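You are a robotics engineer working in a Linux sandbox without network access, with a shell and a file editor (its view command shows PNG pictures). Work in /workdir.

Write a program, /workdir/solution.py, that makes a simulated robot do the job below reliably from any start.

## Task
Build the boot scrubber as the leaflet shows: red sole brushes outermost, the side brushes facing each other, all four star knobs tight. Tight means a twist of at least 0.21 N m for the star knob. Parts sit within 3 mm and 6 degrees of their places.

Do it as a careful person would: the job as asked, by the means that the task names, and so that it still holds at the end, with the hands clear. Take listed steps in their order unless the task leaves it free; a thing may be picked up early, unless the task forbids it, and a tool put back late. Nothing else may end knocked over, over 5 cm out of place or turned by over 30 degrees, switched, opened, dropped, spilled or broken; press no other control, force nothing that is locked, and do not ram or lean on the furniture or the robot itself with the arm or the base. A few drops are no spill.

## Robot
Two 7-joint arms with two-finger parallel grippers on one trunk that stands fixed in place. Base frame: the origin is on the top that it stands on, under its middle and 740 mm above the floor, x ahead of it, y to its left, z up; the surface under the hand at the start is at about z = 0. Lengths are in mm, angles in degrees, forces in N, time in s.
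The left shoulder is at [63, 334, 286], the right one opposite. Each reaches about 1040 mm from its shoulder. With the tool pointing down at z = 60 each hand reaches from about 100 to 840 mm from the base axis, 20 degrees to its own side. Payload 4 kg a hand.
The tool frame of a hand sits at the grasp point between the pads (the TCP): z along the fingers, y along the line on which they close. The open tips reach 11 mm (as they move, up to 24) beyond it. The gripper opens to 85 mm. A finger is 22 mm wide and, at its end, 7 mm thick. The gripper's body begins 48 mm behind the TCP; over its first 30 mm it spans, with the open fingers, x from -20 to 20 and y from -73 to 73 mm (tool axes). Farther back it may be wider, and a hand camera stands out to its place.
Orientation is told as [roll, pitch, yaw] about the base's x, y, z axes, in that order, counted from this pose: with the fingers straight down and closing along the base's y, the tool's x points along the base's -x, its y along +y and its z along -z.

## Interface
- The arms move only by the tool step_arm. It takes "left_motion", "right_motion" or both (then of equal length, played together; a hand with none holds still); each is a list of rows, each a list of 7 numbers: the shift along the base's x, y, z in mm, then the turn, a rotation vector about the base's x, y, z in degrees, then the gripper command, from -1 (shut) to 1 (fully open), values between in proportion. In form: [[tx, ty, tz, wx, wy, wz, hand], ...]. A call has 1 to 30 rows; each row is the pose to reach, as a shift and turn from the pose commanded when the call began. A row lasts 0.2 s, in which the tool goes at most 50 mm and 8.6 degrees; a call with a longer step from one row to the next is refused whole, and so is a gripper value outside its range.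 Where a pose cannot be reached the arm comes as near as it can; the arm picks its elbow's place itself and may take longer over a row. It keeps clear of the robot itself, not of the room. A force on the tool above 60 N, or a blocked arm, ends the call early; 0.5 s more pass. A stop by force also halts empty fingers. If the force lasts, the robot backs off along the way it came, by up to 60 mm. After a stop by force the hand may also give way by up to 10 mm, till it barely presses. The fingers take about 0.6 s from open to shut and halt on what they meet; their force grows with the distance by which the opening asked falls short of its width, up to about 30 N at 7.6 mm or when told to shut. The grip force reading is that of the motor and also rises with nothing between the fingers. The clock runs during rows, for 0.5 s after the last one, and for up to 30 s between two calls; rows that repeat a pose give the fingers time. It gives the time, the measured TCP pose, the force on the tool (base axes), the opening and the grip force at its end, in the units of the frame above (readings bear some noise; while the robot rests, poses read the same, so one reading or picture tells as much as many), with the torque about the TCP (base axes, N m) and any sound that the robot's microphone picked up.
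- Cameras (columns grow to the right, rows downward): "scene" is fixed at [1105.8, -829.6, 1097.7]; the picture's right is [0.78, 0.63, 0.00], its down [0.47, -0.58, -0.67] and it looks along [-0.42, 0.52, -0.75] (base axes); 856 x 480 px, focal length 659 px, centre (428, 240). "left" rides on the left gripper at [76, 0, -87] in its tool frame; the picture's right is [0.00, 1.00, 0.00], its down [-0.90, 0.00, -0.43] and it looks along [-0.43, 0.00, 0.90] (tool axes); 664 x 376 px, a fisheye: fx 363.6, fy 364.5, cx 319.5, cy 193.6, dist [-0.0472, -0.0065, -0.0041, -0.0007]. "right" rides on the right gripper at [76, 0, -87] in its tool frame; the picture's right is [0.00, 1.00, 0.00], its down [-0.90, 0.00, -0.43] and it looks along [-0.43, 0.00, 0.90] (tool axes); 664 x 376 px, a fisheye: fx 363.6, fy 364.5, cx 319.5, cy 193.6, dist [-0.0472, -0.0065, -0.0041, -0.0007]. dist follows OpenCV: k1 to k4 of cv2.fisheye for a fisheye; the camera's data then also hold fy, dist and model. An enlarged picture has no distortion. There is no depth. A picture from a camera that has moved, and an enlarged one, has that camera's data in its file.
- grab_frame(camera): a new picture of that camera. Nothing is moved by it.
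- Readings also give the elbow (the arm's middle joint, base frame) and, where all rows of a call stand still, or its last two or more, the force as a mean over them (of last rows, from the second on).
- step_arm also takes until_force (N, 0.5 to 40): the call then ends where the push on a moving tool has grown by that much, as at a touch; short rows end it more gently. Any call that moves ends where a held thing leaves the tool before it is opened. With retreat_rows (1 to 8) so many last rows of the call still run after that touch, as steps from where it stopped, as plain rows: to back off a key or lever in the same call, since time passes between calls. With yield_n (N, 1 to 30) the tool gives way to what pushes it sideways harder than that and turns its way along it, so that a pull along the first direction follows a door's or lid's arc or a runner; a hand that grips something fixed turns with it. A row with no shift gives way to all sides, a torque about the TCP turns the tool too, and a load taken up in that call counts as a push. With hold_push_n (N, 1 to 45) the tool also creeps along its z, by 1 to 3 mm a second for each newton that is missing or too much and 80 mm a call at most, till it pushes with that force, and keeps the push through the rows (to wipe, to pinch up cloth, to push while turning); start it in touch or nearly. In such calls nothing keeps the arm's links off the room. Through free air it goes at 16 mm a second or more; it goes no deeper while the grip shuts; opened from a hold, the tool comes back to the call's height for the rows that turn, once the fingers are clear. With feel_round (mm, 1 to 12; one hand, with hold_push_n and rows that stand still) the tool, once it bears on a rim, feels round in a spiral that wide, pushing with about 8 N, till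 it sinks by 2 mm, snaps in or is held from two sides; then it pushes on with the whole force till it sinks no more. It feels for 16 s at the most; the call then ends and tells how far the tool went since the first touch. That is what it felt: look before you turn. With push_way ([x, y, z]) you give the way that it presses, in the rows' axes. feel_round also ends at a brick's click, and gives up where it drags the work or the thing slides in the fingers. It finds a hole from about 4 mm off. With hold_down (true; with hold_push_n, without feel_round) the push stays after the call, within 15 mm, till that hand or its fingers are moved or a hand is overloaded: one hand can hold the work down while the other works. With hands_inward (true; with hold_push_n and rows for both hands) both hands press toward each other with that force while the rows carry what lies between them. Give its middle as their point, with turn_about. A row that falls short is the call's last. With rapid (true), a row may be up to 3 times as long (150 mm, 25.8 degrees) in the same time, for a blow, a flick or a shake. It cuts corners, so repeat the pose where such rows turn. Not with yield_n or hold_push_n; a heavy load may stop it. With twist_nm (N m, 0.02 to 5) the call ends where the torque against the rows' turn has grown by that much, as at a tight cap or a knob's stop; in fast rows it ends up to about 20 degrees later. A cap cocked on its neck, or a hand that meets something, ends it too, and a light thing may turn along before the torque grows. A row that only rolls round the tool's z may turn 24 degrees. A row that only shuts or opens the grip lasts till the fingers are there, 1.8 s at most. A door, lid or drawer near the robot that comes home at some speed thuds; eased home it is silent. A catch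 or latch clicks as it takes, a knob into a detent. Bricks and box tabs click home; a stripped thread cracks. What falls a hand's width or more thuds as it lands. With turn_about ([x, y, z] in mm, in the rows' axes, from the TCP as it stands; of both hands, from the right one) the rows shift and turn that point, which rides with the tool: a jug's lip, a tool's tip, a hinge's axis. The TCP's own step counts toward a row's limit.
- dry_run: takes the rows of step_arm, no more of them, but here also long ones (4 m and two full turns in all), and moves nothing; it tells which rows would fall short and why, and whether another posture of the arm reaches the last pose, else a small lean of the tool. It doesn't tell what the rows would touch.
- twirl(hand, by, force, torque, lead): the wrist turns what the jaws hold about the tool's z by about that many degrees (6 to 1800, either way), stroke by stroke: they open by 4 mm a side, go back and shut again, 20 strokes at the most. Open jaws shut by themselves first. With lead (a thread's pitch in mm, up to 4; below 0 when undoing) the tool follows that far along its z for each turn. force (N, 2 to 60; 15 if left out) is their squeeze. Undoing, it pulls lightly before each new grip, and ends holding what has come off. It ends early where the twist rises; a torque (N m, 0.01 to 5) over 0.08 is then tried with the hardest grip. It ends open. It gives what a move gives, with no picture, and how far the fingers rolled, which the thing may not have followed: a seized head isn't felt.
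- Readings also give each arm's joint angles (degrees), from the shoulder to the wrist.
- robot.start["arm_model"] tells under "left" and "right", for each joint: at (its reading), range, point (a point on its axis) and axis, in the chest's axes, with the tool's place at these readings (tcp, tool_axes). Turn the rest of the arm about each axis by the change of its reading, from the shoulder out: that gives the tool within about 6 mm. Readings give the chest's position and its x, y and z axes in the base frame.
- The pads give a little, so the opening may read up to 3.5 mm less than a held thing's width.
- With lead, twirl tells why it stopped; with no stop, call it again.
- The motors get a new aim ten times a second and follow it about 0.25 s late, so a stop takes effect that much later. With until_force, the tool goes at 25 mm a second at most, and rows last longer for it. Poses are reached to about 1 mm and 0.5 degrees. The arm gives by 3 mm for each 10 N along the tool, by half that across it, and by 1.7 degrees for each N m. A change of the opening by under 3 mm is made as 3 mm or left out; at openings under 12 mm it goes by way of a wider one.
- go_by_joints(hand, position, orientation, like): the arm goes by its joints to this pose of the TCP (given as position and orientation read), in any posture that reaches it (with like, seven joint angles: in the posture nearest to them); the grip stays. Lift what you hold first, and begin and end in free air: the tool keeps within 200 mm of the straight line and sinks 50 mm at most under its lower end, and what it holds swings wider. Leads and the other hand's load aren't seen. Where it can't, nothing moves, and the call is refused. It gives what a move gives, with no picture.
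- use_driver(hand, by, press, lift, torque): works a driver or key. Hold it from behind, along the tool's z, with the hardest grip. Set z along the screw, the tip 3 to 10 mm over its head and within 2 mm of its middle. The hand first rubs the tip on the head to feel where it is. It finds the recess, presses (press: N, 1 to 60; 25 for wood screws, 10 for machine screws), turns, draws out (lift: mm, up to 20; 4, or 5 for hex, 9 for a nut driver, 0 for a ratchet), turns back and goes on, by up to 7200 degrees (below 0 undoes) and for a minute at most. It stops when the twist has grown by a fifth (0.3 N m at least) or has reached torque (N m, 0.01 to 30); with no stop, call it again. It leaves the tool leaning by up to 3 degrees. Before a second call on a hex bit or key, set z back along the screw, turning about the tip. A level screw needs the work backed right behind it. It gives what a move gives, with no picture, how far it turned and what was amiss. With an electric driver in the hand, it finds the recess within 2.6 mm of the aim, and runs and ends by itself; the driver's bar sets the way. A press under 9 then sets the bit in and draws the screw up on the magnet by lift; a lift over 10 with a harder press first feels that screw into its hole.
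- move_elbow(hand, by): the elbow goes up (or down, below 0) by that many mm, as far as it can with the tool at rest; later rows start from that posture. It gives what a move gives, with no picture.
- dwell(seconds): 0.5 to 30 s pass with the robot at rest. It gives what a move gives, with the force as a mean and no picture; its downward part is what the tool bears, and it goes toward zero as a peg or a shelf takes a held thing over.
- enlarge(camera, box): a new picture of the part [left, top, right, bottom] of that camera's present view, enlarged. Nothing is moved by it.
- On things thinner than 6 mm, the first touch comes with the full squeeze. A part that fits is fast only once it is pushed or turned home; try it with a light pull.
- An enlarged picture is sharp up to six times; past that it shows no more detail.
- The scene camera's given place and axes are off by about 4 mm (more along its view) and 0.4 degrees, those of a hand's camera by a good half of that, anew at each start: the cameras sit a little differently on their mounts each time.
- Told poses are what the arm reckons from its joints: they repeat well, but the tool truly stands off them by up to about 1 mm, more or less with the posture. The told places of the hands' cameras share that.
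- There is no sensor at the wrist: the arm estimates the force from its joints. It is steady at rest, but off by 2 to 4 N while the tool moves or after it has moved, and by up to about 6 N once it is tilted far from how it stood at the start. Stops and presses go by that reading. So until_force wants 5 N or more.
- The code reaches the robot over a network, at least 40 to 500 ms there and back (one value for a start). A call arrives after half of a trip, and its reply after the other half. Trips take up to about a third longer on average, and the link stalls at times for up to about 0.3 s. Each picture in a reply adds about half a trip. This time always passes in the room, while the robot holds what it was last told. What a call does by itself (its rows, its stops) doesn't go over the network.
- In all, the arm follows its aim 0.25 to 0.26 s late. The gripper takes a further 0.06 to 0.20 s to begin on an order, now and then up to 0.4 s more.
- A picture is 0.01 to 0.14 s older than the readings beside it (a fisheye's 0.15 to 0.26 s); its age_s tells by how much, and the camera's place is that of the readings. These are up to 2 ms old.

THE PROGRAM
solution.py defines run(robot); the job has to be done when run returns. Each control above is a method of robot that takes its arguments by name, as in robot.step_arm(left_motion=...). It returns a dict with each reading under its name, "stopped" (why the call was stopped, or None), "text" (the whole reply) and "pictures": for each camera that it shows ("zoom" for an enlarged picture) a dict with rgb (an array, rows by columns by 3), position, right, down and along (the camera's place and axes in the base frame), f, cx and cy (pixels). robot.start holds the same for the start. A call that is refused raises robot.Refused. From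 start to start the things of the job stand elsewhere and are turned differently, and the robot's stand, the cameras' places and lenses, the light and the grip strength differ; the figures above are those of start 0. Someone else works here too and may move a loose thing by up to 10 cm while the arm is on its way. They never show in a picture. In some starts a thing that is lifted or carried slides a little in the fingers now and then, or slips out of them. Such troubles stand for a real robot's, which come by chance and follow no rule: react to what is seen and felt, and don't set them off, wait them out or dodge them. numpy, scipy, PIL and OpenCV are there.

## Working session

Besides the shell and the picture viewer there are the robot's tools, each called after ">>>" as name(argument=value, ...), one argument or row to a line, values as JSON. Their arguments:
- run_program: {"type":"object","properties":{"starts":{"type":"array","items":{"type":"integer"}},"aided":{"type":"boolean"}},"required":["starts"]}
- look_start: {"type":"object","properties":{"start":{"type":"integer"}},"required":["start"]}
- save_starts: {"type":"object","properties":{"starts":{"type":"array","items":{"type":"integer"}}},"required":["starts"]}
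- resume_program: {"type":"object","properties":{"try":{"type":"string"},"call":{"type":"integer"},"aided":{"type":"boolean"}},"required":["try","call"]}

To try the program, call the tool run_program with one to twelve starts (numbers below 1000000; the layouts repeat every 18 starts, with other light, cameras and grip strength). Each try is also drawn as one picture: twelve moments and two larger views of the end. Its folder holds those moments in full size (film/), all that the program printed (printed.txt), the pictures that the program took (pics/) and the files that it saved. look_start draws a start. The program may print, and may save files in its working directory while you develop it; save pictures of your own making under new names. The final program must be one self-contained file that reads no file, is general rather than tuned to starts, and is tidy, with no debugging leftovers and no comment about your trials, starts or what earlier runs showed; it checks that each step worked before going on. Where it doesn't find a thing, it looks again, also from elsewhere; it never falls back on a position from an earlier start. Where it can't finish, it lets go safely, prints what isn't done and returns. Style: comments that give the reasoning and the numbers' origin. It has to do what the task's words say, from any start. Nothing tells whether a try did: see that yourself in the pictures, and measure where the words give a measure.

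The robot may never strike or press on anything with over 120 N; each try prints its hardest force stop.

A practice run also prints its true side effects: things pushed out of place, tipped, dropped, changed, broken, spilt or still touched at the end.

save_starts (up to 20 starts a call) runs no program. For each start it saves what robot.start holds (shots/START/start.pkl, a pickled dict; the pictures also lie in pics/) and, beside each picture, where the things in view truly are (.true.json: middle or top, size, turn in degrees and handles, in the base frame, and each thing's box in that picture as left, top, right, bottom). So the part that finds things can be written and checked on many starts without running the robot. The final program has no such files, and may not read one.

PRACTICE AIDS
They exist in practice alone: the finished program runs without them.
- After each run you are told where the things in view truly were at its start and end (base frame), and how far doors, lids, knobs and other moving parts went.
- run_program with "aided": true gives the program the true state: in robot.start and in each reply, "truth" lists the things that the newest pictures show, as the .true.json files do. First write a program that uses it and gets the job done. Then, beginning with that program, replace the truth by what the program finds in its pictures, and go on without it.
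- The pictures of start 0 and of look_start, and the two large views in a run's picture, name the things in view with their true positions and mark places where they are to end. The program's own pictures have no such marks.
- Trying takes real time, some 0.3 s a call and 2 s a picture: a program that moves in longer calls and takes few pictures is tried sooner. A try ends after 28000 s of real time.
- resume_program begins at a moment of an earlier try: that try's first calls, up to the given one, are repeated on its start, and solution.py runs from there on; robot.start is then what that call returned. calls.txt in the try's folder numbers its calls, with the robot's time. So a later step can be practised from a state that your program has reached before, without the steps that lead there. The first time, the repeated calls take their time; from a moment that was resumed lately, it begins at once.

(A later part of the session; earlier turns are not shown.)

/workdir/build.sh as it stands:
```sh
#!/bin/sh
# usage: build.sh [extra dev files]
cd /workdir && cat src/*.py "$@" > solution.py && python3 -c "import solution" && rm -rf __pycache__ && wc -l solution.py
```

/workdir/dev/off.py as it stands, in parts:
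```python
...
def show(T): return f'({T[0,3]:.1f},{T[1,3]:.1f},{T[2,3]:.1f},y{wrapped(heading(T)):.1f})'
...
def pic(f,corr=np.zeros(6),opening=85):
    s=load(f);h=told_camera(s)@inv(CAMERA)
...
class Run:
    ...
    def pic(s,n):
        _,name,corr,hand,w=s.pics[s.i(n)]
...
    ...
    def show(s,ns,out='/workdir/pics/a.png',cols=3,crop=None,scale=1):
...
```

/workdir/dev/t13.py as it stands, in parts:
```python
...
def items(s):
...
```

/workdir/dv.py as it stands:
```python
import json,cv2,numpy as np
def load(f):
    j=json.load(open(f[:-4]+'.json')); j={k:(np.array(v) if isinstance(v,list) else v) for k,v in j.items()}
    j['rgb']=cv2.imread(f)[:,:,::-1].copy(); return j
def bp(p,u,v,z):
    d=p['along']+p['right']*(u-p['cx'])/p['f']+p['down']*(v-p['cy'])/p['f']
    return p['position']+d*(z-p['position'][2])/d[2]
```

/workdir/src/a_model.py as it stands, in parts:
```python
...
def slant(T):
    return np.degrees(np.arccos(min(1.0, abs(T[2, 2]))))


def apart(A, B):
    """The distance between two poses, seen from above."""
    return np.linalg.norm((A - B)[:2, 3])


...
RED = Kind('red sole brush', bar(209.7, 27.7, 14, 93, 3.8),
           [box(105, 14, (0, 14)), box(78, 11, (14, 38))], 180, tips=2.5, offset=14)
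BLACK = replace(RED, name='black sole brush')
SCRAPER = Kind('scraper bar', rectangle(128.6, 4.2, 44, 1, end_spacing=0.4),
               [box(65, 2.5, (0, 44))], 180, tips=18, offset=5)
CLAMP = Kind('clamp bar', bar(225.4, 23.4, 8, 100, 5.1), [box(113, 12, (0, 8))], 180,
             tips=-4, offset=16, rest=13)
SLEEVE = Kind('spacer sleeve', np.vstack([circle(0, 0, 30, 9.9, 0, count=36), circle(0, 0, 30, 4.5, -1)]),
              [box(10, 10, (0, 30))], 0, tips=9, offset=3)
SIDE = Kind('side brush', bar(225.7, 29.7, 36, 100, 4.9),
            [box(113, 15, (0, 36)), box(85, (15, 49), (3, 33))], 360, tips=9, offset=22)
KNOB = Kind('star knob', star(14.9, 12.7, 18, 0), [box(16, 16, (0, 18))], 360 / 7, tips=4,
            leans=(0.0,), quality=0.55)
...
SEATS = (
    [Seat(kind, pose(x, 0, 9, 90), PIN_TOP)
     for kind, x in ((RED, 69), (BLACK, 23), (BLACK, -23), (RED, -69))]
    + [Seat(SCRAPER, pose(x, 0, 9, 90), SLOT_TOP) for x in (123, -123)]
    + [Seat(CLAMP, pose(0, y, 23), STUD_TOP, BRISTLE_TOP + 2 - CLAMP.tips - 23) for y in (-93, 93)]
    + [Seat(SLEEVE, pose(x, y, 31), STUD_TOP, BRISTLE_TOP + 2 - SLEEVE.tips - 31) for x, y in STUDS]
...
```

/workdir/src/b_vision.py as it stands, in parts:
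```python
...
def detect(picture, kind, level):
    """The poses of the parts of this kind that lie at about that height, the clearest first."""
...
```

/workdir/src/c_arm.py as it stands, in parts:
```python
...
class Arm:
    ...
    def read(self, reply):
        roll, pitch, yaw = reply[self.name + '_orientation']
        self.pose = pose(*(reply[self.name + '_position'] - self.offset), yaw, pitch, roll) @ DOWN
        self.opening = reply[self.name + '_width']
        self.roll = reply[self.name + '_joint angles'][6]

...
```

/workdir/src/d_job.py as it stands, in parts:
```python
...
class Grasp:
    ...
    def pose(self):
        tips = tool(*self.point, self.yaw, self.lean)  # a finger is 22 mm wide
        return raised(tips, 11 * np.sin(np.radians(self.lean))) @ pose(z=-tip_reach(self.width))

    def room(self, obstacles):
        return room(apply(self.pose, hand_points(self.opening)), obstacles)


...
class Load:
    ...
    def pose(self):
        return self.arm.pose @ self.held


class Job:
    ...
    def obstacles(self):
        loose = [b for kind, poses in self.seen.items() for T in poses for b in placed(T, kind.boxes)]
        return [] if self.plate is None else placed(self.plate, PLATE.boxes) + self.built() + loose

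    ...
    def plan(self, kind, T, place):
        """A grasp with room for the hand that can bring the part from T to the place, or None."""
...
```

```bash
cd /workdir && sed -n 290,544p src/d_job.py; cat dev/debug.py dev/off.py dev/mkresume.py; cat l.sh h.sh v.py; nproc; ls runs
```

```text
        if arm.feel(goal, 5, 10):
            if arm.pose[2, 3] > goal[2, 3] + 6:
                raise Trouble(f'the fingers met something on the way to the {kind.name}')
            arm.go(raised(arm.aim, 1.5))  # a tip stands on the tray's rim, a rail or a clip
        arm.grip(0)
        if abs(arm.opening - grasp.width) > 3:
            raise Trouble(f'the fingers shut to {arm.opening:.0f} mm, not on the {kind.name}')
        return now

    def take(self, kind, T, grasp):
        arm, flat = grasp.arm, lies_flat(T)
        T = self.close_on(kind, T, grasp)
        if T is None:
            return False
        # The pads have drawn the part to their middle, but it still stands on its level.
        T, _ = best_fit(arm.look(), turns_of(kind, T), kind.edges, (4, 4, 0.01, 0.01, 0.01, 3))
        self.load = Load(arm, kind, T, inv(arm.pose) @ T, inv(arm.pose) @ T)
        if self.berth is None and flat:
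            # A round part wouldn't find its peg again; the tray's floor beside it is free.
            inward = -np.sign(apply(inv(self.plate), T[:3, 3])[1]) * self.plate[:2, 1]
            self.berth = pose(*50 * inward * kind.round) @ T
        arm.go(raised(arm.aim, 30), stride=10, rest=0)
        return True

    def pull_clear(self, kind, T):
        """Draws a part that lies too close to another a little aside, so that the fingers fit."""
        obstacles = self.obstacles()
        arm = self.arms_by_distance(T[:3, 3])[0]
        yaw = self.yaws(arm, kind, T)[0]
        grasps = [grasp for grasp in shallow_grasps(arm, kind, T, yaw) if arm.reaches(grasp.pose)]
        if kind.round or not grasps:
            return

        def worth(shift):  # room counts up to 4 mm, and short ways are better
            moved_to = T @ pose(*shift)
            body = apply(raised(moved_to, 3), points_in(kind.boxes))
            gap = grasp_of(arm, kind, moved_to, yaw, LEAN).room(obstacles)
            return min(gap, room(body, obstacles), 4) - 0.05 * np.linalg.norm(shift)

        shift = max(((x, y) for x in (0, -20, 20) for y in range(-24, 25, 4)), key=worth)
        grasp = max(grasps, key=lambda grasp: min(grasp.room(obstacles), 3)
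                    - 0.005 * np.linalg.norm(grasp.point - T[:3, 3]))
        if shift == (0, 0) or grasp.room(obstacles) < 0 or self.close_on(kind, T, grasp) is None:
            return
        way = pose(*T[:3, :3] @ [*shift, 0])
        start = arm.aim
        arm.move(raised(start, 2), raised(way @ start, 2), way @ start, stride=4, until_force=15)
        arm.grip(grasp.opening)
        arm.rise()
        self.seen[kind].insert(0, way @ T)

    def watch(self, picture=None):
        """Measures how the load lies in the fingers; the pads leave it free in their plane only."""
        load = self.load
        arm, kind = load.arm, load.kind
        if abs(arm.opening - kind.width) > 3:
            raise Trouble(f'the {kind.name} has slipped from the fingers')
        picture = picture or arm.look()
        # The scraper's narrow top tells nothing of its depth, but any slide moves its end.
        blind = kind in (SCRAPER, KNOB)
        depth = 0.01 if blind else 4
        spread = (4, 4 if kind.round else 1, depth, 0.01, 0.01 if kind.round else depth, 3)
        guesses = [raised(load.pose, -drop) for drop in ((0,) if blind else (0, 6, 12))]
        T, quality = best_fit(picture, guesses, kind.edges, spread)
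        if quality < 0.6 * kind.quality:
            raise Trouble(f"the {kind.name} isn't to be seen as it was taken")
        load.held = inv(arm.pose) @ T
        slide = steps_of(inv(load.first) @ load.held)
        if np.abs(slide[[0, 1, 2, 4]]).max() > (0.7 if blind else 8.0):
            raise Trouble(f'the {kind.name} has slid in the fingers')

    def set_down(self, place):
        """Carries the load high and lowers it by feel, as it may hang lower than known."""
        arm, kind = self.load.arm, self.load.kind
        goal = self.tool_at(arm, place, kind, self.load.held)
        if goal is None:
            goal = place @ inv(self.load.held)
        arm.travel(raised(goal, 45), CARRY + 25, rest=2)
        arm.feel(raised(goal, -4), 4, 10)
        self.seen[kind].insert(0, place)
        self.let_go()

    def let_go(self):
        arm, kind = self.load.arm, self.load.kind
        arm.grip(kind.width + 5)  # next to a mounted sole brush there is room for no more
        self.load = None
        arm.rise()

    # ------------------------------------------------------------------------------ mounting

    def over(self, seat, z, nudge=np.eye(4)):
        """The tool pose that holds the load over its seat, with its underside at z."""
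        load = self.load
        place = raised(self.plate @ seat.pose @ nudge, z - seat.pose[2, 3])
        T = self.tool_at(load.arm, place, load.kind, load.held)
        if T is None:
            raise Trouble(f"the {load.kind.name}'s seat is out of reach")
        return T

    def sinks(self, seat, z, nudge, stride, force):
        """Lowers the load to z. A bar with one end on a pin turns in the pads at little force,
        so its higher end has to be down as well."""
        load = self.load
        load.arm.feel(self.over(seat, z, nudge), stride, force)
        if load.kind is not SLEEVE:  # a stud that comes through a sleeve hides its top
            self.watch()
        T = inv(self.plate) @ load.pose
        return T[2, 3] + load.kind.high[0] * abs(T[2, 0]) < z + 3

    def bites(self, seat, nudge):
        """Starts the knob's thread under a light push, and tries it with a light pull."""
        arm = self.load.arm
        arm.feel(self.over(seat, seat.entry - 7, nudge), 2, 8)
        arm.press(8, 150, 15)
        height = arm.pose[2, 3]
        arm.move(raised(arm.aim, 11), stride=1.5, until_force=20)
        return arm.pose[2, 3] < height + 2.5

    def mount(self, seat):
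        load = self.load
        arm, kind = load.arm, load.kind
        like = self.over(seat, seat.pose[2, 3])
        behind = 30 * pose(yaw=heading(like))[:3, 0]
        if kind.round:  # from the inner side, the stud's top stands out against the plate's rim
            point = apply(self.plate, [seat.pose[0, 3], seat.pose[1, 3] / 2, STUD_TOP]) + behind
        else:  # the far studs show on both sides of the load
            point = self.plate[:3, 3] - behind
        picture = self.look_at(arm, point, 200 if kind.round else 300, like)
        self.watch(picture)
        picture.blocks += placed(load.pose, kind.boxes, 1.0)
        if not self.measure_plate(picture):
            raise Trouble("the plate isn't where it was")
        arm.travel(self.over(seat, seat.entry + 18), rest=2)
        self.watch()
        for nudge in islice(self.nudges, 7):
            arm.go(self.over(seat, seat.entry + 3, nudge), stride=4, rest=2)
            if kind is KNOB:
                is_in = self.bites(seat, nudge)
            else:
                is_in = self.sinks(seat, seat.entry - 7, nudge, 2, 8) \
                    and self.sinks(seat, seat.pose[2, 3] + seat.release, nudge, 4, 12)
            if is_in:
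                return self.let_go()
            ends = load.kind.high[0] * abs(load.pose[2, 0])
            arm.go(raised(arm.aim, max(10, seat.entry + 5 + ends - load.pose[2, 3])), stride=4, rest=0)
        raise Trouble(f"the {kind.name} doesn't go in")

    def knob_gap(self, seat):
        """The arm for a knob, and how high the knob stands over its seat (None if it isn't on its
        stud). Seen aslant, a height shifts it off the stud."""
        place = self.plate @ seat.pose
        arm = self.arms_by_distance(place[:3, 3])[0]
        arm.unwind()
        arm.set_opening(FULL_OPEN)
        picture = self.look_at(arm, apply(place, [0, 0, KNOB.top]), 150, tool(0, 0, 0, 180 + arm.bearing(place)))
        guesses = [raised(T, z) for z in (0, 4, 8) for T in turns_of(KNOB, place)]
        T, quality = best_fit(picture, guesses, KNOB.edges, (0.3, 0.3, 5, 0.01, 0.01, 3))
        return arm, T[2, 3] - place[2, 3] if quality > 0.4 else None

    def tighten(self, seat):
        """Turns the knob till it is seen down on the brush and twice stops at the twist."""
        place = self.plate @ seat.pose
        stops = 0
        for _ in range(9):  # a call turns by about 900 degrees, and the whole way is 2100
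            arm, gap = self.knob_gap(seat)
            if gap is None:
                raise Trouble("the star knob isn't to be seen on its stud")
            grasp = grasp_of(arm, KNOB, raised(place, max(0.0, gap)), 180 + arm.bearing(place), 0)
            arm.set_opening(grasp.opening)
            arm.go(raised(grasp.pose, 22), rest=2)
            if arm.feel(grasp.pose, 5, 10):
                raise Trouble('the fingers met something on the way to the star knob')
            # A knob that stops well over its seat is cross-threaded: it goes back a little.
            way = -1 if stops == 2 else 1
            reply = arm.call('twirl', hand=arm.name, by=1800 if way > 0 else -150, force=20,
                             torque=TWIST * (1 if way > 0 else 2), lead=way * PITCH)
            stops = stops + 1 if way > 0 and 'twist' in (reply['stopped'] or '') else 0
            arm.set_opening(grasp.opening)
            arm.rise()
            if stops == 2 and gap < 3:
                return
        raise Trouble("the star knob doesn't get tight")

    def sits(self, seat):
        """Whether the part is seen in its seat."""
        kind, place = seat.kind, self.plate @ seat.pose
        if kind is KNOB:
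            return self.knob_gap(seat)[1] is not None
        picture = self.look_down(apply(place, [0, 0, kind.top]), 150 if kind.round else 230)
        T, quality = best_fit(picture, [place], kind.edges, (3, 3, 5, 0.01, 0.01, 3))
        self.last = steps_of(inv(place) @ T), quality
        return quality > 0.4 and np.abs(steps_of(inv(place) @ T)[:3]).max() < 3

    # ------------------------------------------------------------------------------ the whole

    def free_hands(self):
        """A part still held goes to its berth, to be taken afresh, and both hands come up."""
        if self.load is not None:
            arm = self.load.arm
            arm.move(rest=3)  # fingers that lost their part take that long to shut
            if arm.opening > 2.5:
                arm.rise(stride=10)
                self.set_down(self.load.origin if self.berth is None else self.berth)
            self.load = None
        for arm in self.arms:
            if arm.aim[2, 3] < CARRY - 5:
                arm.grip(arm.opening + 5)
                arm.rise()

    def install(self, seat):
        self.berth, self.nudges = None, cycle(NUDGES)
        for attempt in range(8):
            try:
                if attempt:  # whatever went wrong may have moved things
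                    self.free_hands()
                    self.seen = {kind: [] for kind in self.seen}
                    if not self.measure_plate(self.look_down(self.plate[:3, 3], 380)):
                        self.find_plate()
                if not (attempt and self.sits(seat)):
                    self.fetch(seat)
                    self.mount(seat)
                    if seat.kind is not KNOB and not self.sits(seat):
                        raise Trouble(f"the {seat.kind.name} isn't seen in its seat")
                if seat.kind is KNOB:
                    self.tighten(seat)
                return
            except Trouble as trouble:
                print(f'{SEATS.index(seat)}: {trouble}')
        raise Trouble(f"the {seat.kind.name} couldn't be fitted")

    def build(self):
        for arm in self.arms:
            arm.unfold()
        self.find_plate()
        for arm in self.arms:
            self.calibrate(arm)
        for seat in SEATS:
            self.install(seat)
            self.done.append(seat)

    def leave(self):
        self.free_hands()
        for arm in self.arms:
            arm.park()


def run(robot):
    job = Job(robot)
    for step in (job.build, job.leave):
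        try:
            step()
        except Trouble as trouble:
            print(f'Stopped: {trouble}.')
    missing = [seat.kind.name for seat in SEATS if seat not in job.done]
    print('Not done: ' + ', '.join(missing) if missing else 'The boot scrubber is built.')


# ======== development only ========
import time as _time, traceback as _tb, pickle as _pk, inspect as _in_
np.set_printoptions(precision=2, suppress=True, linewidth=200)
_N = [0]; _CLOCK = [0]; _PICS = []; _HELD = []; _J = []; _STATES = {}; _ALL = []
def _log(*a):
    with open('log.txt', 'a') as f: print(*a, file=f)
def _s(v):
    if isinstance(v, np.ndarray) and v.shape == (4, 4):
        e = Rotation.from_matrix(v[:3, :3] if v[2, 2] > 0 else v[:3, :3] @ DOWN[:3, :3]).as_euler('xyz', degrees=True)
        return '<%.1f %.1f %.1f r%.1f p%.1f y%.1f>' % (*v[:3, 3], *e)
    if isinstance(v, (Arm, Kind)): return v.name
    if isinstance(v, Seat): return f'{v.kind.name}#{SEATS.index(v)}'
    if isinstance(v, Grasp): return f'G({v.arm.name[0]} {v.point.round(1)} y{v.yaw:.0f} l{v.lean:.0f} w{v.width:.0f}/{v.opening:.0f})'
    if isinstance(v, Picture): return 'pic%s' % getattr(v, 'n', '')
    if isinstance(v, (list, tuple)): return '[' + ' '.join(_s(x) for x in v) + ']'
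    if isinstance(v, float): return '%.2f' % v
    if isinstance(v, np.ndarray) and v.size > 12: return '..'
    if callable(v): return '-'
    return str(v)
class _Robot:
    def __init__(s, r): s._r = r; s.start = r.start; s.Refused = r.Refused
    def __getattr__(s, name):
        f = getattr(s._r, name)
        def g(**k):
            try: r = f(**k)
            except s.Refused as e: _log('      REFUSED', name, e); raise
            _N[0] += 1
            if 'clock' in r: _CLOCK[0] = r['clock']
            return r
        return g
_call = Arm.call
def _c(self, control, aim=None, **k):
    r = _call(self, control, aim, **k)
    g = lambda n: r[self.name + '_' + n]
    extra = [l for l in r['text'].split('\n') if l and not l.startswith(('left_', 'right_', 'chest', 'clock', 'left joints', 'right joints'))]
    err = ''
    if aim is not None: d = steps_of(inv(aim) @ self.pose); err = 'err %s' % (aim[:3, :3] @ d[:3]).round(1)
    _log('     ', _N[0], control[:5], self.name[0], 't', r['clock'], _s(self.pose), err, 'F', g('ft_force'), g('torque'), 'w', g('width'), 'q7', int(g('joint angles')[6]),
         {a: b for a, b in k.items() if 'motion' not in a and a != 'hand'} or '', extra or '')
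    return r
Arm.call = _c
_look = Arm.look
def _l(self):
    p = _look(self); p.n = _N[0]; _PICS.append((p.n, self.name, self.correction, self.pose, self.opening)); _LAST[:] = [p]; return p
_LAST = []
Arm.look = _l
_watch = Job.watch
def _w(self, *a, **k):
    load = self.load
    try: return _watch(self, *a, **k)
    except Trouble as e: _log('  !! watch', e); raise
    finally:
        p = _LAST[0]; T = load.pose
        _log('   HELD', load.kind.name, _s(p), 'slide', steps_of(inv(load.first) @ load.held).round(1), 'on plate', _s(inv(self.plate) @ T), 'q', np.round(agreement(p, T, load.kind.edges), 2), 'w', load.arm.opening)
        _HELD.append((p.n, load.kind.name, load.held, self.plate))
Job.watch = _w
def _state(j):
    return dict(plate=j.plate, corr=[a.correction for a in j.arms], offset=[a.offset.copy() for a in j.arms], command=[a.command for a in j.arms],
                seen={k.name: v[:] for k, v in j.seen.items()}, done=len(j.done))
def _wrap(name):
    f = getattr(Job, name)
    def w(self, *a, **k):
        if name == 'install': _STATES[_N[0]] = _state(self)
        if name in ('fetch', 'mount', 'calibrate', 'install', 'set_down', 'pull_clear'): _log('>>', name, _s(a), 'call', _N[0])
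        try: r = f(self, *a, **k)
        except Trouble as e:
            if not hasattr(e, 'told'): e.told = 1; _log('  !!', name, e)
            raise
        if name == 'sinks': a = (a[1], steps_of(a[2])[[0, 1, 5]])
        if name not in ('fetch', 'mount', 'install', 'free_hands', 'set_down', 'pull_clear') and not (name == 'loose' and not r):
            _log('  ', name, _s(a), '->', _s(r), 'pic%s' % _LAST[0].n if _LAST else '', 'plate ' + _s(self.plate) if 'plate' in name else '', 'corr %s' % steps_of(a[0].correction) if name == 'calibrate' else '', '', _s(getattr(self, 'last', '')) if name == 'sits' else '')
        return r
    setattr(Job, name, w)
for _n, _f in list(vars(Job).items()):
    if _in_.isfunction(_f) and not _in_.isgeneratorfunction(_f) and _n not in ('__init__', 'watch', 'arms_by_distance', 'look_at', 'look_down', 'marks', 'tool_at', 'plate_near', 'let_go', 'plan', 'built', 'obstacles', 'make_way', 'count', 'outline', 'fit_marks', 'yaws', 'over', 'close_on'): _wrap(_n)
_init = Job.__init__
def _in(self, robot): _init(self, robot); _J.append(self)
Job.__init__ = _in
_run = run
def run(robot):
    t = _time.time()
    try: _run(_Robot(robot))
    except SystemExit: pass
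    except Exception: _log(_tb.format_exc()); print(_tb.format_exc()[-600:])
    finally:
        _pk.dump((_PICS, _HELD, _STATES), open('dbg.pkl', 'wb'))
        print('done', len(_J[0].done), 'calls', _N[0], 'clock', _CLOCK[0], 'real %.0f' % (_time.time() - t), 'cpu %.0f' % _time.process_time())
import sys,glob,time,json,pickle;sys.path.insert(0,'/workdir')
from dv import load
exec(open('/workdir/src/a_model.py').read()+open('/workdir/src/b_vision.py').read())
np.set_printoptions(precision=2,suppress=True,linewidth=170)
def show(T): return f'({T[0,3]:.1f},{T[1,3]:.1f},{T[2,3]:.1f},y{wrapped(heading(T)):.1f})'
def overlay(p,items,name):
    im=np.ascontiguousarray(p.image.clip(0,255).astype(np.uint8)[:,:,::-1])
    for T,e in items:
        P=apply(T,e[:,:3])
        for uv in p.project(P)[p.shows(P)]: cv2.circle(im,(int(uv[0]*16),int(uv[1]*16)),10,(0,255,0),-1,cv2.LINE_AA,4)
    cv2.imwrite(name,im)
CORR={'3R':[1.69,1.28,2.71,-.05,.18,-.13],'3L':[-1.5,.67,.85,0,-.1,-.11],'0R':[3.01,-1.64,1.09,-.08,-.35,.04],'0L':[.3,0,-.42,-.23,.45,.17],'6R':[-.78,.57,-1.53,.03,.12,-.39],'6L':[-3.13,.53,6.8,0,.17,-.16]}
def pic(f,corr=np.zeros(6),opening=85):
    s=load(f);h=told_camera(s)@inv(CAMERA)
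    return Picture(s,motion(np.array(corr,float)),placed(h,finger_boxes(opening),1.5))
import os
class Run:
    def __init__(s,name):
        s.d=glob.glob(f'/workdir/runs/{name}')[0];s.pics,s.held=pickle.load(open(s.d+'/dbg.pkl','rb'))[:2]
        s.files=sorted(glob.glob(s.d+'/pics/*zoom.png'),key=lambda f:int(os.path.basename(f).split('_')[0]))
        s.files=s.files[len(s.files)-len(s.pics):]
    def i(s,n): return [p[0] for p in s.pics].index(n)
    def file(s,n): return s.files[s.i(n)]
    def pic(s,n):
        _,name,corr,hand,w=s.pics[s.i(n)]
        p=Picture(load(s.file(n)),corr,placed(hand,finger_boxes(w),1.5));p.hand=hand;return p
    def part(s,n):
        h=[h for h in s.held if h[0]==n][0];return {k.name:k for k in (RED,BLACK,SCRAPER,CLAMP,SLEEVE,SIDE,KNOB)}[h[1]],s.pics[s.i(n)][3]@h[2],h[3]
    def show(s,ns,out='/workdir/pics/a.png',cols=3,crop=None,scale=1):
        ims=[]
        for n in ns:
            try:
                k,T,P=s.part(n);overlay(s.pic(n),[(T,k.edges)],'/tmp/o.png');im=cv2.imread('/tmp/o.png')
            except IndexError: im=cv2.imread(s.file(n))
            if crop: im=im[crop[1]:crop[3],crop[0]:crop[2]]
            im=cv2.resize(im,None,fx=scale,fy=scale,interpolation=cv2.INTER_CUBIC if scale>1 else cv2.INTER_AREA);cv2.putText(im,str(n),(5,22),0,.8,(0,255,255),2);ims.append(im)
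        while len(ims)%cols: ims.append(0*ims[0])
        cv2.imwrite(out,np.vstack([np.hstack(ims[j:j+cols]) for j in range(0,len(ims),cols)]))
# mkresume.py run index_of_seat -> dev/_resume.py ; prints the call to resume from
import sys,pickle,base64
S=pickle.load(open(f'/workdir/runs/{sys.argv[1]}/dbg.pkl','rb'))[2]
n=[k for k,v in S.items() if v['done']==int(sys.argv[2])][0]
open('/workdir/dev/_resume.py','w').write(f'''
import base64 as _b
_ST=_pk.loads(_b.b64decode({base64.b64encode(pickle.dumps(S[n]))!r}))
_N[0]={n}
def _build(self):
    self.plate=_ST['plate']; self.done=list(SEATS[:_ST['done']])
    for a,c,m in zip(self.arms,_ST['corr'],_ST['command']): a.correction,a.command=c,m
    for a,o in zip(self.arms,_ST['offset']): a.offset=o
    self.arms[0].call('dwell',seconds=1); self.arms[1].call('dwell',seconds=0.5)
    self.seen={{k:_ST['seen'][k.name] for k in self.seen}}
    self.finish() if hasattr(self,'finish') else [(self.install(s),self.done.append(s)) for s in SEATS[len(self.done):]]
Job.build=_build
_ainit=Arm.__init__
def _ai(self,robot,name):
    robot.start.setdefault('pictures',{{}})
    if name not in robot.start['pictures']: robot.start['pictures'][name]=robot.grab_frame(camera=name)['pictures'][name]
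    _ainit(self,robot,name)
Arm.__init__=_ai
''')
print('resume from',n)
#!/bin/sh
# l.sh run pattern before after
grep -B${3:-5} -A${4:-5} -m${5:-1} -E "$2" runs/$1/log.txt | sed -e 's/  */ /g; s/\[ /[/g; s/step_ //; s/on plate //; s/spacer //g; s/ q7 -\?[0-9]*//; s/\] \[[-0-9., ]*\] w/] w/' | cut -c1-${6:-190}
#!/bin/sh
# h.sh run seat : held lines and troubles for one seat
awk -v s="#$2]" '/>> install/{f=index($0,s)} f' runs/$1/log.txt | grep -E "${3:-HELD|!!|sits}" | grep -v '!! mount.*\(slid\|slipped\|as it was\)' | sed -e 's/  */ /g; s/\[ /[/g; s/step_ //; s/on plate //; s/HELD [a-z ]*pic//; s/slide //; s/ q7 -\?[0-9]*//; s/\] \[[-0-9., ]*\] w/] w/; s/-0\.0 /0 /g; s/-\?0\. /0 /g' | cut -c1-${4:-150}
# v.py run out cols scale n...
exec(open('/workdir/dev/off.py').read())
a=sys.argv;Run(a[1]).show([int(x) for x in a[5:]],f'/workdir/pics/{a[2]}.png',int(a[3]),scale=float(a[4]))
2
002_start3
003_start3
004_start0
004_start3
004_start6
005_start3
006_start2
006_start3
006_start6
007_start1
007_start2
007_start3
007_start6
008_start1
009_start1
010_start1
011_start1
012_start0
012_start2
012_start3
012_start4
012_start5
012_start6
012_start7
012_start8
013_start0
013_start1
013_start2
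013_start3
013_start4
013_start5
```

```bash
cd /workdir && cat > dev/t14.py <<'EOF'
import sys,json,glob,pickle,time
sys.path.insert(0,'/workdir')
src=''.join(open(f).read() for f in sorted(glob.glob('/workdir/src/*.py')))
exec(src)
np.set_printoptions(precision=2,suppress=True,linewidth=170)
class R: pass
for st in range(18):
    r=R(); r.start=pickle.load(open(f'/workdir/shots/{st}/start.pkl','rb'))
    tj=json.load(open(glob.glob(f'/workdir/shots/{st}/pics/*scene*.true.json')[0]))
    if st==0: print(type(tj), (tj if isinstance(tj,list) else list(tj.items()))[:30])
    break
EOF
python3 dev/t14.py | cut -c1-3500
```

```text
<class 'dict'> [('time_s', 0.0), ('things', [{'name': 'scrubber plate', 'centre': [537.0, -67.0, 53.0], 'size': [240.0, 270.0, 105.0], 'yaw': 91.0, 'tilt': 0, 'foot_top_z': [0.0, 105.0], 'box': [364, 174, 527, 317]}, {'name': 'red sole brush', 'centre': [588.0, -330.0, 24.0], 'size': [210.0, 28.0, 38.0], 'yaw': 91.0, 'tilt': 0, 'foot_top_z': [5.0, 43.0], 'box': [340, 301, 422, 384]}, {'name': 'black sole brush', 'centre': [646.0, -330.0, 24.0], 'size': [210.0, 28.0, 38.0], 'yaw': 91.0, 'tilt': 0, 'foot_top_z': [5.0, 43.0], 'box': [363, 316, 445, 401]}, {'name': 'black sole brush', 'centre': [472.0, -331.0, 24.0], 'size': [210.0, 28.0, 38.0], 'yaw': 91.0, 'tilt': 0, 'foot_top_z': [5.0, 43.0], 'box': [297, 273, 379, 350]}, {'name': 'red sole brush', 'centre': [530.0, -331.0, 24.0], 'size': [210.0, 28.0, 38.0], 'yaw': 91.0, 'tilt': 0, 'foot_top_z': [5.0, 43.0], 'box': [318, 287, 400, 366]}, {'name': 'scraper bar', 'centre': [416.0, -335.0, 27.0], 'size': [130.0, 5.0, 44.0], 'yaw': 91.0, 'tilt': 0, 'foot_top_z': [5.0, 49.0], 'box': [292, 266, 342, 320]}, {'name': 'clamp bar', 'centre': [658.0, 210.0, 17.0], 'size': [226.0, 24.0, 8.0], 'yaw': 90.0, 'tilt':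 0, 'foot_top_z': [13.0, 21.0], 'box': [529, 174, 590, 233]}, {'name': 'side brush', 'centre': [528.0, 210.0, 23.0], 'size': [226.0, 64.0, 36.0], 'yaw': 90.0, 'tilt': 0, 'foot_top_z': [5.0, 41.0], 'box': [483, 147, 552, 214]}, {'name': 'scraper bar', 'centre': [376.0, -335.0, 27.0], 'size': [130.0, 5.0, 44.0], 'yaw': 91.0, 'tilt': 0, 'foot_top_z': [5.0, 49.0], 'box': [278, 257, 328, 310]}, {'name': 'clamp bar', 'centre': [604.0, 210.0, 17.0], 'size': [226.0, 24.0, 8.0], 'yaw': 90.0, 'tilt': 0, 'foot_top_z': [13.0, 21.0], 'box': [509, 164, 570, 222]}, {'name': 'side brush', 'centre': [428.0, 210.0, 23.0], 'size': [226.0, 64.0, 36.0], 'yaw': 90.0, 'tilt': 0, 'foot_top_z': [5.0, 41.0], 'box': [450, 131, 518, 194]}, {'name': 'spacer sleeve', 'centre': [641.0, -480.0, 20.0], 'size': [20.0, 20.0, 30.0], 'yaw': 91.0, 'tilt': 0, 'foot_top_z': [5.0, 35.0], 'box': [342, 400, 355, 418]}, {'name': 'spacer sleeve', 'centre': [571.0, -480.0, 20.0], 'size': [20.0, 20.0, 30.0], 'yaw': 91.0, 'tilt': 0, 'foot_top_z': [5.0, 35.0], 'box': [314, 378, 327, 396]}, {'name': 'spacer sleeve', 'centre': [501.0, -481.0, 20.0], 'size': [20.0, 20.0, 30.0], 'yaw': 91.0, 'tilt': 0, 'foot_top_z': [5.0, 35.0], 'box': [287, 357, 301, 375]}, {'name': 'spacer sleeve', 'centre': [431.0, -482.0, 20.0], 'size': [20.0, 20.0, 30.0], 'yaw': 91.0, 'tilt': 0, 'foot_top_z': [5.0, 35.0], 'box': [262, 337, 275, 355]}, {'name': 'star knob', 'centre': [648.0, 368.0, 14.0], 'size': [32.0, 32.0, 18.0], 'yaw': 90.0, 'tilt': 0, 'foot_top_z': [5.0, 23.0], 'box': [584, 159, 598, 173]}])]
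```

```bash
cd /workdir && cat > dev/t14.py <<'EOF'
import sys,json,glob,pickle,time
sys.path.insert(0,'/workdir')
src=''.join(open(f).read() for f in sorted(glob.glob('/workdir/src/*.py')))
exec(src)
np.set_printoptions(precision=2,suppress=True,linewidth=170)
class R: pass
K={k.name:k for k in (RED,BLACK,SCRAPER,CLAMP,SLEEVE,SIDE,KNOB)}
def world(st):
    r=R(); r.start=pickle.load(open(f'/workdir/shots/{st}/start.pkl','rb'))
    tj=json.load(open(glob.glob(f'/workdir/shots/{st}/pics/*scene*.true.json')[0]))['things']
    j=Job(r)
    for t in tj:
        c=t['centre']
        if 'plate' in t['name']: j.plate=pose(c[0],c[1],0,t['yaw']-90)
        elif t['name'] in K:
            k=K[t['name']];T=pose(c[0],c[1],k.rest,t['yaw'])
            if k is SIDE: T=T@pose(y=-17)
            j.seen[k].append(T)
    return j
if __name__=='__main__':
  for st in range(18):
    j=world(st);out=[]
    for seat in SEATS:
        k=seat.kind
        if not j.seen[k]: continue
        res=[]
        for i in range(len(j.seen[k])):
            T=j.seen[k].pop(i)
            g=j.plan(k,T,j.plate@seat.pose)
            res.append('NONE' if g is None else f'{g.arm.name[0]}{g.opening-k.width:.0f}'+('' if g.lean==k.leans[0] else f'l{g.lean:.0f}')+f':{g.room(j.obstacles()):.0f}')
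            j.seen[k].insert(i,T)
        j.seen[k].pop(0);j.done.append(seat)
        out.append(k.name[:3]+'('+' '.join(res)+')')
    print(st,' '.join(out))
EOF
time python3 dev/t14.py | cut -c1-420
```

```text
0 red(r14:8 r14:8) bla(r14:41 r14:2) bla(r14:2) red(r14:39) scr(r14:14 r14:14) scr(r14:65) cla(l14:9 l14:9) cla(l14:11) spa(r14:22 r14:22 r14:22 r14:22) spa(r14:22 r14:22 r14:22) spa(r14:22 r14:22) spa(r14:244) sid(l14:15 l14:15) sid(l14:104) sta(l14:200)
1 red(r14:8 r14:8) bla(r14:41 r14:2) bla(r14:2) red(r14:38) scr(r14:14 r14:14) scr(r14:65) cla(l14:9 l14:9) cla(l14:11) spa(r14:22 r14:22 r14:22 r14:22) spa(r14:22 r14:22 r14:22) spa(r14:22 r14:22) spa(r14:249) sid(l14:15 l14:15) sid(l14:91) sta(l14:186)
2 red(r14:8 r14:8) bla(r14:41 r14:2) bla(r14:2) red(r14:39) scr(r14:14 r14:14) scr(r14:65) cla(l14:9 l14:9) cla(l14:11) spa(r14:24 r14:22 r14:22 r14:22) spa(r14:23 r14:22 r14:22) spa(r14:24 r14:22) spa(r14:263) sid(l14:14 l14:14) sid(l14:116) sta(l14:222)
3 red(r14:8 r14:8) bla(r14:41 r14:2) bla(r14:2) red(r14:38) scr(r14:14 r14:14) scr(r14:65) cla(l14:9 l14:9) cla(l14:11) spa(r14:22 r14:22 r14:22 r14:22) spa(r14:22 r14:22 r14:22) spa(r14:22 r14:22) spa(r14:274) sid(l14:15 l14:15) sid(l14:119) sta(l14:219)
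4 red(r14:8 r14:8) bla(r14:41 r14:2) bla(r14:2) red(r14:39) scr(r14:14 r14:14) scr(r14:65) cla(l14:9 l14:9) cla(l14:11) spa(r14:22 r14:22 r14:22 r14:22) spa(r14:23 r14:22 r14:22) spa(r14:23 r14:22) spa(r14:246) sid(l14:15 l14:15) sid(l14:111) sta(l14:201)
5 red(r14:8 r14:8) bla(r14:41 r14:2) bla(r14:2) red(r14:38) scr(r14:14 r14:14) scr(r14:65) cla(l14:9 l14:9) cla(l14:11) spa(r14:22 r14:22 r14:22 r14:22) spa(r14:22 r14:22 r14:22) spa(r14:22 r14:22) spa(r14:258) sid(l14:15 l14:15) sid(l14:91) sta(l14:189)
6 red(r14:8 r14:8) bla(r14:41 r14:2) bla(r14:2) red(r14:39) scr(r14:14 r14:14) scr(r14:65) cla(l14:9 l14:9) cla(l14:11) spa(r14:22 r14:22 r14:22 r14:25) spa(r14:22 r14:22 r14:25) spa(r14:22 r14:25) spa(r14l15:248) sid(l14:15 l14:15) sid(l14:93) sta(l14:204)
7 red(r14:8 r14:8) bla(r14:41 r14:2) bla(r14:2) red(r14:39) scr(r14:14 r14:14) scr(r14:65) cla(l14:9 l14:9) cla(l14:11) spa(r14:22 r14:22 r14:22 r14:25) spa(r14:22 r14:22 r14:25) spa(r14:22 r14:25) spa(r14:273) sid(l14:15 l14:15) sid(l14:92) sta(l14:229)
8 red(r14:8 r14:8) bla(r14:41 r14:2) bla(r14:2) red(r14:38) scr(r14:14 r14:14) scr(r14:65) cla(l14:9 l14:9) cla(l14:11) spa(r14:22 r14:22 r14:22 r14:22) spa(r14:22 r14:22 r14:22) spa(r14:22 r14:22) spa(r14:251) sid(l14:15 l14:15) sid(l14:85) sta(l14:202)
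9 red(r14:8 r14:8) bla(r14:41 r14:2) bla(r14:2) red(r14:39) scr(r14:14 r14:14) scr(r14:65) cla(l14:9 l14:9) cla(l14:11) spa(r14:22 r14:22 r14:22 r14:23) spa(r14:22 r14:22 r14:23) spa(r14:22 r14:23) spa(r14l15:235) sid(l14:14 l14:14) sid(l14:96) sta(l14:234)
10 red(r14:8 r14:8) bla(r14:41 r6:1) bla(r6:1) red(r14:39) scr(r14:14 r14:14) scr(r14:65) cla(l14:9 l14:9) cla(l14:11) spa(r14:23 r14:22 r14:22 r14:22) spa(r14:23 r14:22 r14:22) spa(r14:22 r14:22) spa(r14:248) sid(l14:15 l14:15) sid(l14:117) sta(l14:211)
11 red(r14:8 r14:8) bla(r14:41 r14:2) bla(r14:2) red(r14:38) scr(r14:14 r14:14) scr(r14:65) cla(l14:9 l14:9) cla(l14:11) spa(r14:22 r14:22 r14:22 r14:22) spa(r14:22 r14:22 r14:22) spa(r14:22 r14:22) spa(r14:248) sid(l14:15 l14:15) sid(l14:115) sta(l14:212)
12 red(r14:8 r14:8) bla(r14:41 r14:2) bla(r14:2) red(r14:39) scr(r14:14 r14:14) scr(r14:65) cla(l14:9 l14:9) cla(l14:11) spa(r14:22 r14:22 r14:22 r14:22) spa(r14:22 r14:22 r14:22) spa(r14:22 r14:22) spa(r14:258) sid(l14:14 l14:14) sid(l14:112) sta(l14:236)
13 red(r14:8 r14:8) bla(r14:41 r14:2) bla(r14:2) red(r14:39) scr(r14:14 r14:14) scr(r14:65) cla(l14:8 l14:8) cla(l14:11) spa(r14:22 r14:22 r14:22 r14:22) spa(r14:22 r14:22 r14:22) spa(r14:22 r14:22) spa(r14:250) sid(l14:15 l14:15) sid(l14:99) sta(l14:220)
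14 red(r14:8 r14:8) bla(r14:41 r14:2) bla(r14:2) red(r14:39) scr(r14:14 r14:14) scr(r14:65) cla(l14:9 l14:9) cla(l14:11) spa(r14:22 r14:22 r14:22 r14:23) spa(r14:22 r14:22 r14:23) spa(r14:22 r14:23) spa(r14:293) sid(l14:15 l14:15) sid(l14:102) sta(l14:206)
15 red(r14:8 r14:8) bla(r14:41 r14:2) bla(r14:2) red(r14:38) scr(r14:14 r14:14) scr(r14:65) cla(l14:9 l14:9) cla(l14:11) spa(r14:22 r14:22 r14:22 r14:22) spa(r14:22 r14:22 r14:22) spa(r14:22 r14:22) spa(r14:251) sid(l14:15 l14:15) sid(l14:91) sta(l14:201)
16 red(r14:8 r14:8) bla(r14:41 r14:2) bla(r14:2) red(r14:39) scr(r14:14 r14:14) scr(r14:65) cla(l14:9 l14:9) cla(l14:11) spa(r14:22 r14:22 r14:22 r14:22) spa(r14:22 r14:22 r14:22) spa(r14:22 r14:22) spa(r14:283) sid(l14:15 l14:15) sid(l14:85) sta(l14:209)
17 red(r14:8 r14:8) bla(r14:41 r14:2) bla(r14:2) red(r14:39) scr(r14:14 r14:14) scr(r14:65) cla(l14:9 l14:9) cla(l14:11) spa(r14:22 r14:22 r14:22 r14:24) spa(r14:22 r14:22 r14:24) spa(r14:22 r14:24) spa(r14:266) sid(l14:15 l14:15) sid(l14:87) sta(l14:220)
real	0m14.860s
user	0m14.173s
sys	0m0.089s
```

```bash
cd /workdir && cat > dev/t15.py <<'EOF'
exec(open('/workdir/dev/off.py').read())
import re
KS=(RED,BLACK,SCRAPER,CLAMP,SLEEVE,SIDE,KNOB)
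for run in sys.argv[1:]:
    R=Run(run)
    L=open(R.d+'/log.txt').read().split('\n')
    n=0
    for l in L:
        m=re.match(r'\s+inspect \[(.*?) <(\S+) (\S+) (\S+) .*?-> (.*?) pic(\d+)',l)
        if m:
            k=[k for k in KS if k.name==m[1]][0]
            t=time.time();F=detect(R.pic(int(m[6])),k,k.rest)
            print(run,m[6],k.name[:9],m[5][:24],'|',[show(T)+'s%.1f'%slant(T) for T in F[:2]],len(F),'%.1fs'%(time.time()-t))
EOF
python3 dev/t15.py 012_start4 | cut -c1-200
```

```text
(no output)
```

```bash
cd /workdir && grep -vE '^\s+[0-9]+ (step_|twirl|go_by)' runs/012_start4/log.txt | head -30 | cut -c1-200
```

```text
   find_plate [] -> None pic9 plate <494.9 -13.6 0.0 r0.0 p0.0 y4.9>   
>> calibrate [right] call 9
   calibrate [right] -> None pic19  corr [-2.33 -1.32 -4.17  0.16 -0.1   0.02]  
>> calibrate [left] call 19
   calibrate [left] -> None pic30  corr [ 0.78 -3.05  0.64 -0.04 -0.07  0.02]  
>> install [red sole brush#0] call 30
>> fetch [red sole brush#0] call 30
   loose [pic33 spacer sleeve] -> [<594.4 -433.2 5.2 r-0.0 p-0.0 y-0.0> <524.6 -434.3 5.3 r-0.0 p0.0 y0.0> <454.8 -435.4 5.3 r-0.0 p0.0 y-0.0>] pic33    
   loose [pic33 red sole brush] -> [<541.2 -284.3 4.3 r-0.0 p0.0 y90.9> <483.3 -285.2 4.3 r0.0 p0.0 y90.9>] pic33    
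   loose [pic33 black sole brush] -> [<425.3 -286.1 4.2 r0.0 p0.0 y90.9> <599.2 -283.4 4.3 r-0.0 p0.0 y90.9>] pic33    
   loose [pic33 scraper bar] -> [<330.0 -290.7 4.9 r0.0 p0.0 y90.9> <369.7 -289.9 4.3 r0.0 p0.0 y90.9>] pic33    
   take [right red sole brush <541.2 -284.3 4.3 r-0.0 p0.0 y90.9> <541.2 -280.4 32.8 r0.0 p25.5 y-89.1>] -> True pic39   T <541.4 -284.5 5.0 r-0.0 p0.0 y91.0> 
>> mount [red sole brush#0] call 40
   HELD red sole brush pic42 slide [ 0.4 -0.1 -1.5 -0.  -0.5  0. ] on plate <0.1 -5.1 160.1 r-0.2 p-0.5 y89.9> q [0.91 0.42] w 28.0
   measure_plate [pic42] -> True pic42 plate <491.8 -11.2 -0.0 r-0.0 p-0.0 y4.9>   
   HELD red sole brush pic44 slide [ 0.2 -0.  -0.5  0.   0.  -0. ] on plate <68.3 0.1 37.6 r-0.2 p0.6 y89.9> q [1.   0.43] w 28.0
   HELD red sole brush pic47 slide [ 0.3 -0.1 -1.   0.  -0.2  0. ] on plate <69.2 0.3 11.3 r-0.1 p-0.3 y89.9> q [0.9  0.43] w 28.0
   HELD red sole brush pic49 slide [ 0.3 -0.1 -1.4  0.  -0.6  0. ] on plate <69.2 0.5 8.6 r-0.2 p-0.6 y90.0> q [1.   0.42] w 28.0
   sits [red sole brush#0] -> True pic53    [[ 0.41 -0.57 -0.52 -0.    0.   -0.13] 0.97]
>> install [black sole brush#1] call 53
>> fetch [black sole brush#1] call 53
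   take [right black sole brush <425.3 -286.1 4.2 r0.0 p0.0 y90.9> <425.3 -282.2 32.6 r0.0 p25.5 y-89.1>] -> True pic59   T <426.5 -286.1 5.0 r-0.0 p0.0 y90.8> 
>> mount [black sole brush#1] call 60
   HELD black sole brush pic62 slide [ 0.3 -0.1 -1.2  0.  -0.4  0.1] on plate <0.0 -4.1 160.3 r-0.2 p-0.5 y90.2> q [0.95 0.43] w 28.0
   measure_plate [pic62] -> True pic62 plate <491.8 -11.2 -0.0 r-0.0 p-0.0 y4.9>   
   HELD black sole brush pic64 slide [ 0.2 -0.1 -0.6 -0.  -0.2  0.1] on plate <23.0 0.3 37.5 r-0.0 p0.4 y90.1> q [1.   0.43] w 28.0
   HELD black sole brush pic67 slide [ 0.3  0.  -0.9  0.  -0.2  0. ] on plate <22.9 0.8 11.6 r-0.1 p-0.4 y90.1> q [0.87 0.43] w 28.0
   HELD black sole brush pic69 slide [ 0.2  0.  -1.3  0.  -0.6  0. ] on plate <22.5 0.1 8.4 r-0.1 p-0.8 y90.1> q [1.   0.43] w 28.0
   sits [black sole brush#1] -> True pic73    [[ 0.33  0.11 -0.6  -0.    0.    0.13] 1.00]
>> install [black sole brush#2] call 73
```

```bash
cd /workdir && cat > dev/t15.py <<'EOF'
exec(open('/workdir/dev/off.py').read())
import re
KS=(RED,BLACK,SCRAPER,CLAMP,SLEEVE,SIDE,KNOB)
for run in sys.argv[1:]:
    R=Run(run)
    L=open(R.d+'/log.txt').read().split('\n')
    ns=[p[0] for p in R.pics]
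    for l in L:
        m=re.match(r'\s+take \[\w+ (.*?) <(\S+) (\S+) (\S+) .*?-> True pic(\d+)',l)
        if m:
            k=[k for k in KS if k.name==m[1]][0]
            n=ns[ns.index(int(m[5]))-2]
            t=time.time();F=detect(R.pic(n),k,k.rest)
            P=pose(float(m[2]),float(m[3]))
            F.sort(key=lambda T:apart(T,P))
            print(run,n,k.name[:9],m[2],m[3],m[4],'|',[show(T)+'s%.1f'%slant(T) for T in F[:1]],len(F),'%.1fs'%(time.time()-t))
EOF
python3 dev/t15.py 012_start4 012_start7 | cut -c1-200
```

```text
012_start4 33 red sole  541.2 -284.3 4.3 | ['(541.2,-284.2,5.0,y90.9)s0.7'] 2 0.7s
012_start4 53 black sol 425.3 -286.1 4.2 | [] 0 0.3s
012_start4 73 black sol 599.2 -283.4 4.3 | ['(514.6,-8.7,8.4,y95.0)s0.5'] 1 0.6s
012_start4 93 red sole  483.3 -285.2 4.3 | ['(560.6,-5.2,8.8,y94.8)s0.1'] 1 0.4s
012_start4 113 scraper b 330.0 -290.7 4.9 | [] 0 0.2s
012_start4 133 scraper b 369.7 -289.9 4.3 | ['(614.5,-0.0,8.8,y94.8)s0.0'] 1 0.3s
012_start4 158 clamp bar 564.0 274.9 14.1 | ['(563.2,274.0,17.2,y91.2)s3.3'] 1 0.7s
012_start4 179 clamp bar 617.6 275.6 14.9 | ['(500.5,-102.9,22.6,y5.0)s0.0'] 1 0.4s
012_start4 200 spacer sl 455.1 -435.5 5.3 | [] 0 0.3s
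012_start4 220 spacer sl 594.8 -433.2 5.2 | [] 0 0.2s
012_start4 240 spacer sl 524.9 -434.3 5.4 | [] 0 0.2s
012_start4 267 spacer sl 385.1 -436.9 5.2 | ['(385.0,-436.9,5.0,y-0.0)s0.0'] 1 0.6s
012_start4 285 side brus 505.0 274.2 5.4 | [] 0 0.3s
012_start4 308 side brus 405.1 273.5 5.2 | [] 0 0.5s
012_start4 337 side brus 405.5 273.6 5.0 | [] 0 0.6s
012_start4 362 star knob 467.0 431.9 4.3 | [] 0 0.4s
012_start4 404 star knob 397.0 431.4 4.3 | [] 0 0.6s
012_start4 446 star knob 537.0 432.3 4.5 | [] 0 0.7s
012_start7 33 red sole  564.7 -290.2 5.9 | ['(564.5,-290.0,7.1,y90.4)s1.3'] 2 0.7s
012_start7 53 black sol 622.5 -289.5 5.6 | [] 0 0.3s
012_start7 73 black sol 449.3 -291.5 6.1 | ['(539.3,-10.7,9.0,y84.3)s0.5'] 1 0.4s
012_start7 89 black sol 449.1 -292.2 5.0 | ['(539.0,-10.8,8.9,y84.3)s0.5'] 1 0.6s
012_start7 109 red sole  507.1 -290.8 5.9 | ['(585.4,-16.3,8.7,y84.2)s0.3'] 1 0.4s
012_start7 129 scraper b 354.2 -295.6 6.6 | [] 0 0.2s
012_start7 149 scraper b 393.7 -295.1 6.1 | ['(639.2,-21.1,9.1,y84.0)s0.0'] 1 0.3s
012_start7 176 clamp bar 619.8 281.9 12.7 | ['(619.6,281.6,13.5,y91.4)s0.9'] 2 1.0s
012_start7 197 clamp bar 565.8 280.8 12.6 | [] 0 0.4s
012_start7 226 spacer sl 547.6 -440.1 4.9 | [] 0 0.3s
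012_start7 252 spacer sl 477.8 -440.9 4.8 | [] 0 0.2s
012_start7 272 spacer sl 408.1 -441.8 4.8 | [] 0 0.2s
012_start7 299 spacer sl 617.7 -439.5 5.0 | ['(617.7,-439.5,5.0,y0.0)s0.0'] 1 0.6s
012_start7 317 side brus 506.8 279.4 4.7 | [] 0 0.3s
012_start7 346 side brus 407.0 277.2 4.9 | ['(407.1,277.3,5.1,y91.1)s0.4'] 2 0.7s
012_start7 368 side brus 516.6 292.2 4.9 | [] 0 0.5s
012_start7 389 star knob 536.3 438.1 3.7 | [] 0 0.4s
012_start7 431 star knob 606.3 439.7 3.9 | [] 0 0.7s
012_start7 473 star knob 466.2 436.6 4.1 | [] 0 0.6s
012_start7 499 star knob 396.2 434.4 5.4 | ['(396.1,434.4,5.0,y27.2)s0.0'] 1 0.6s
```

```bash
cd /workdir && ./build.sh dev/debug.py
```

```text
1301 solution.py
```

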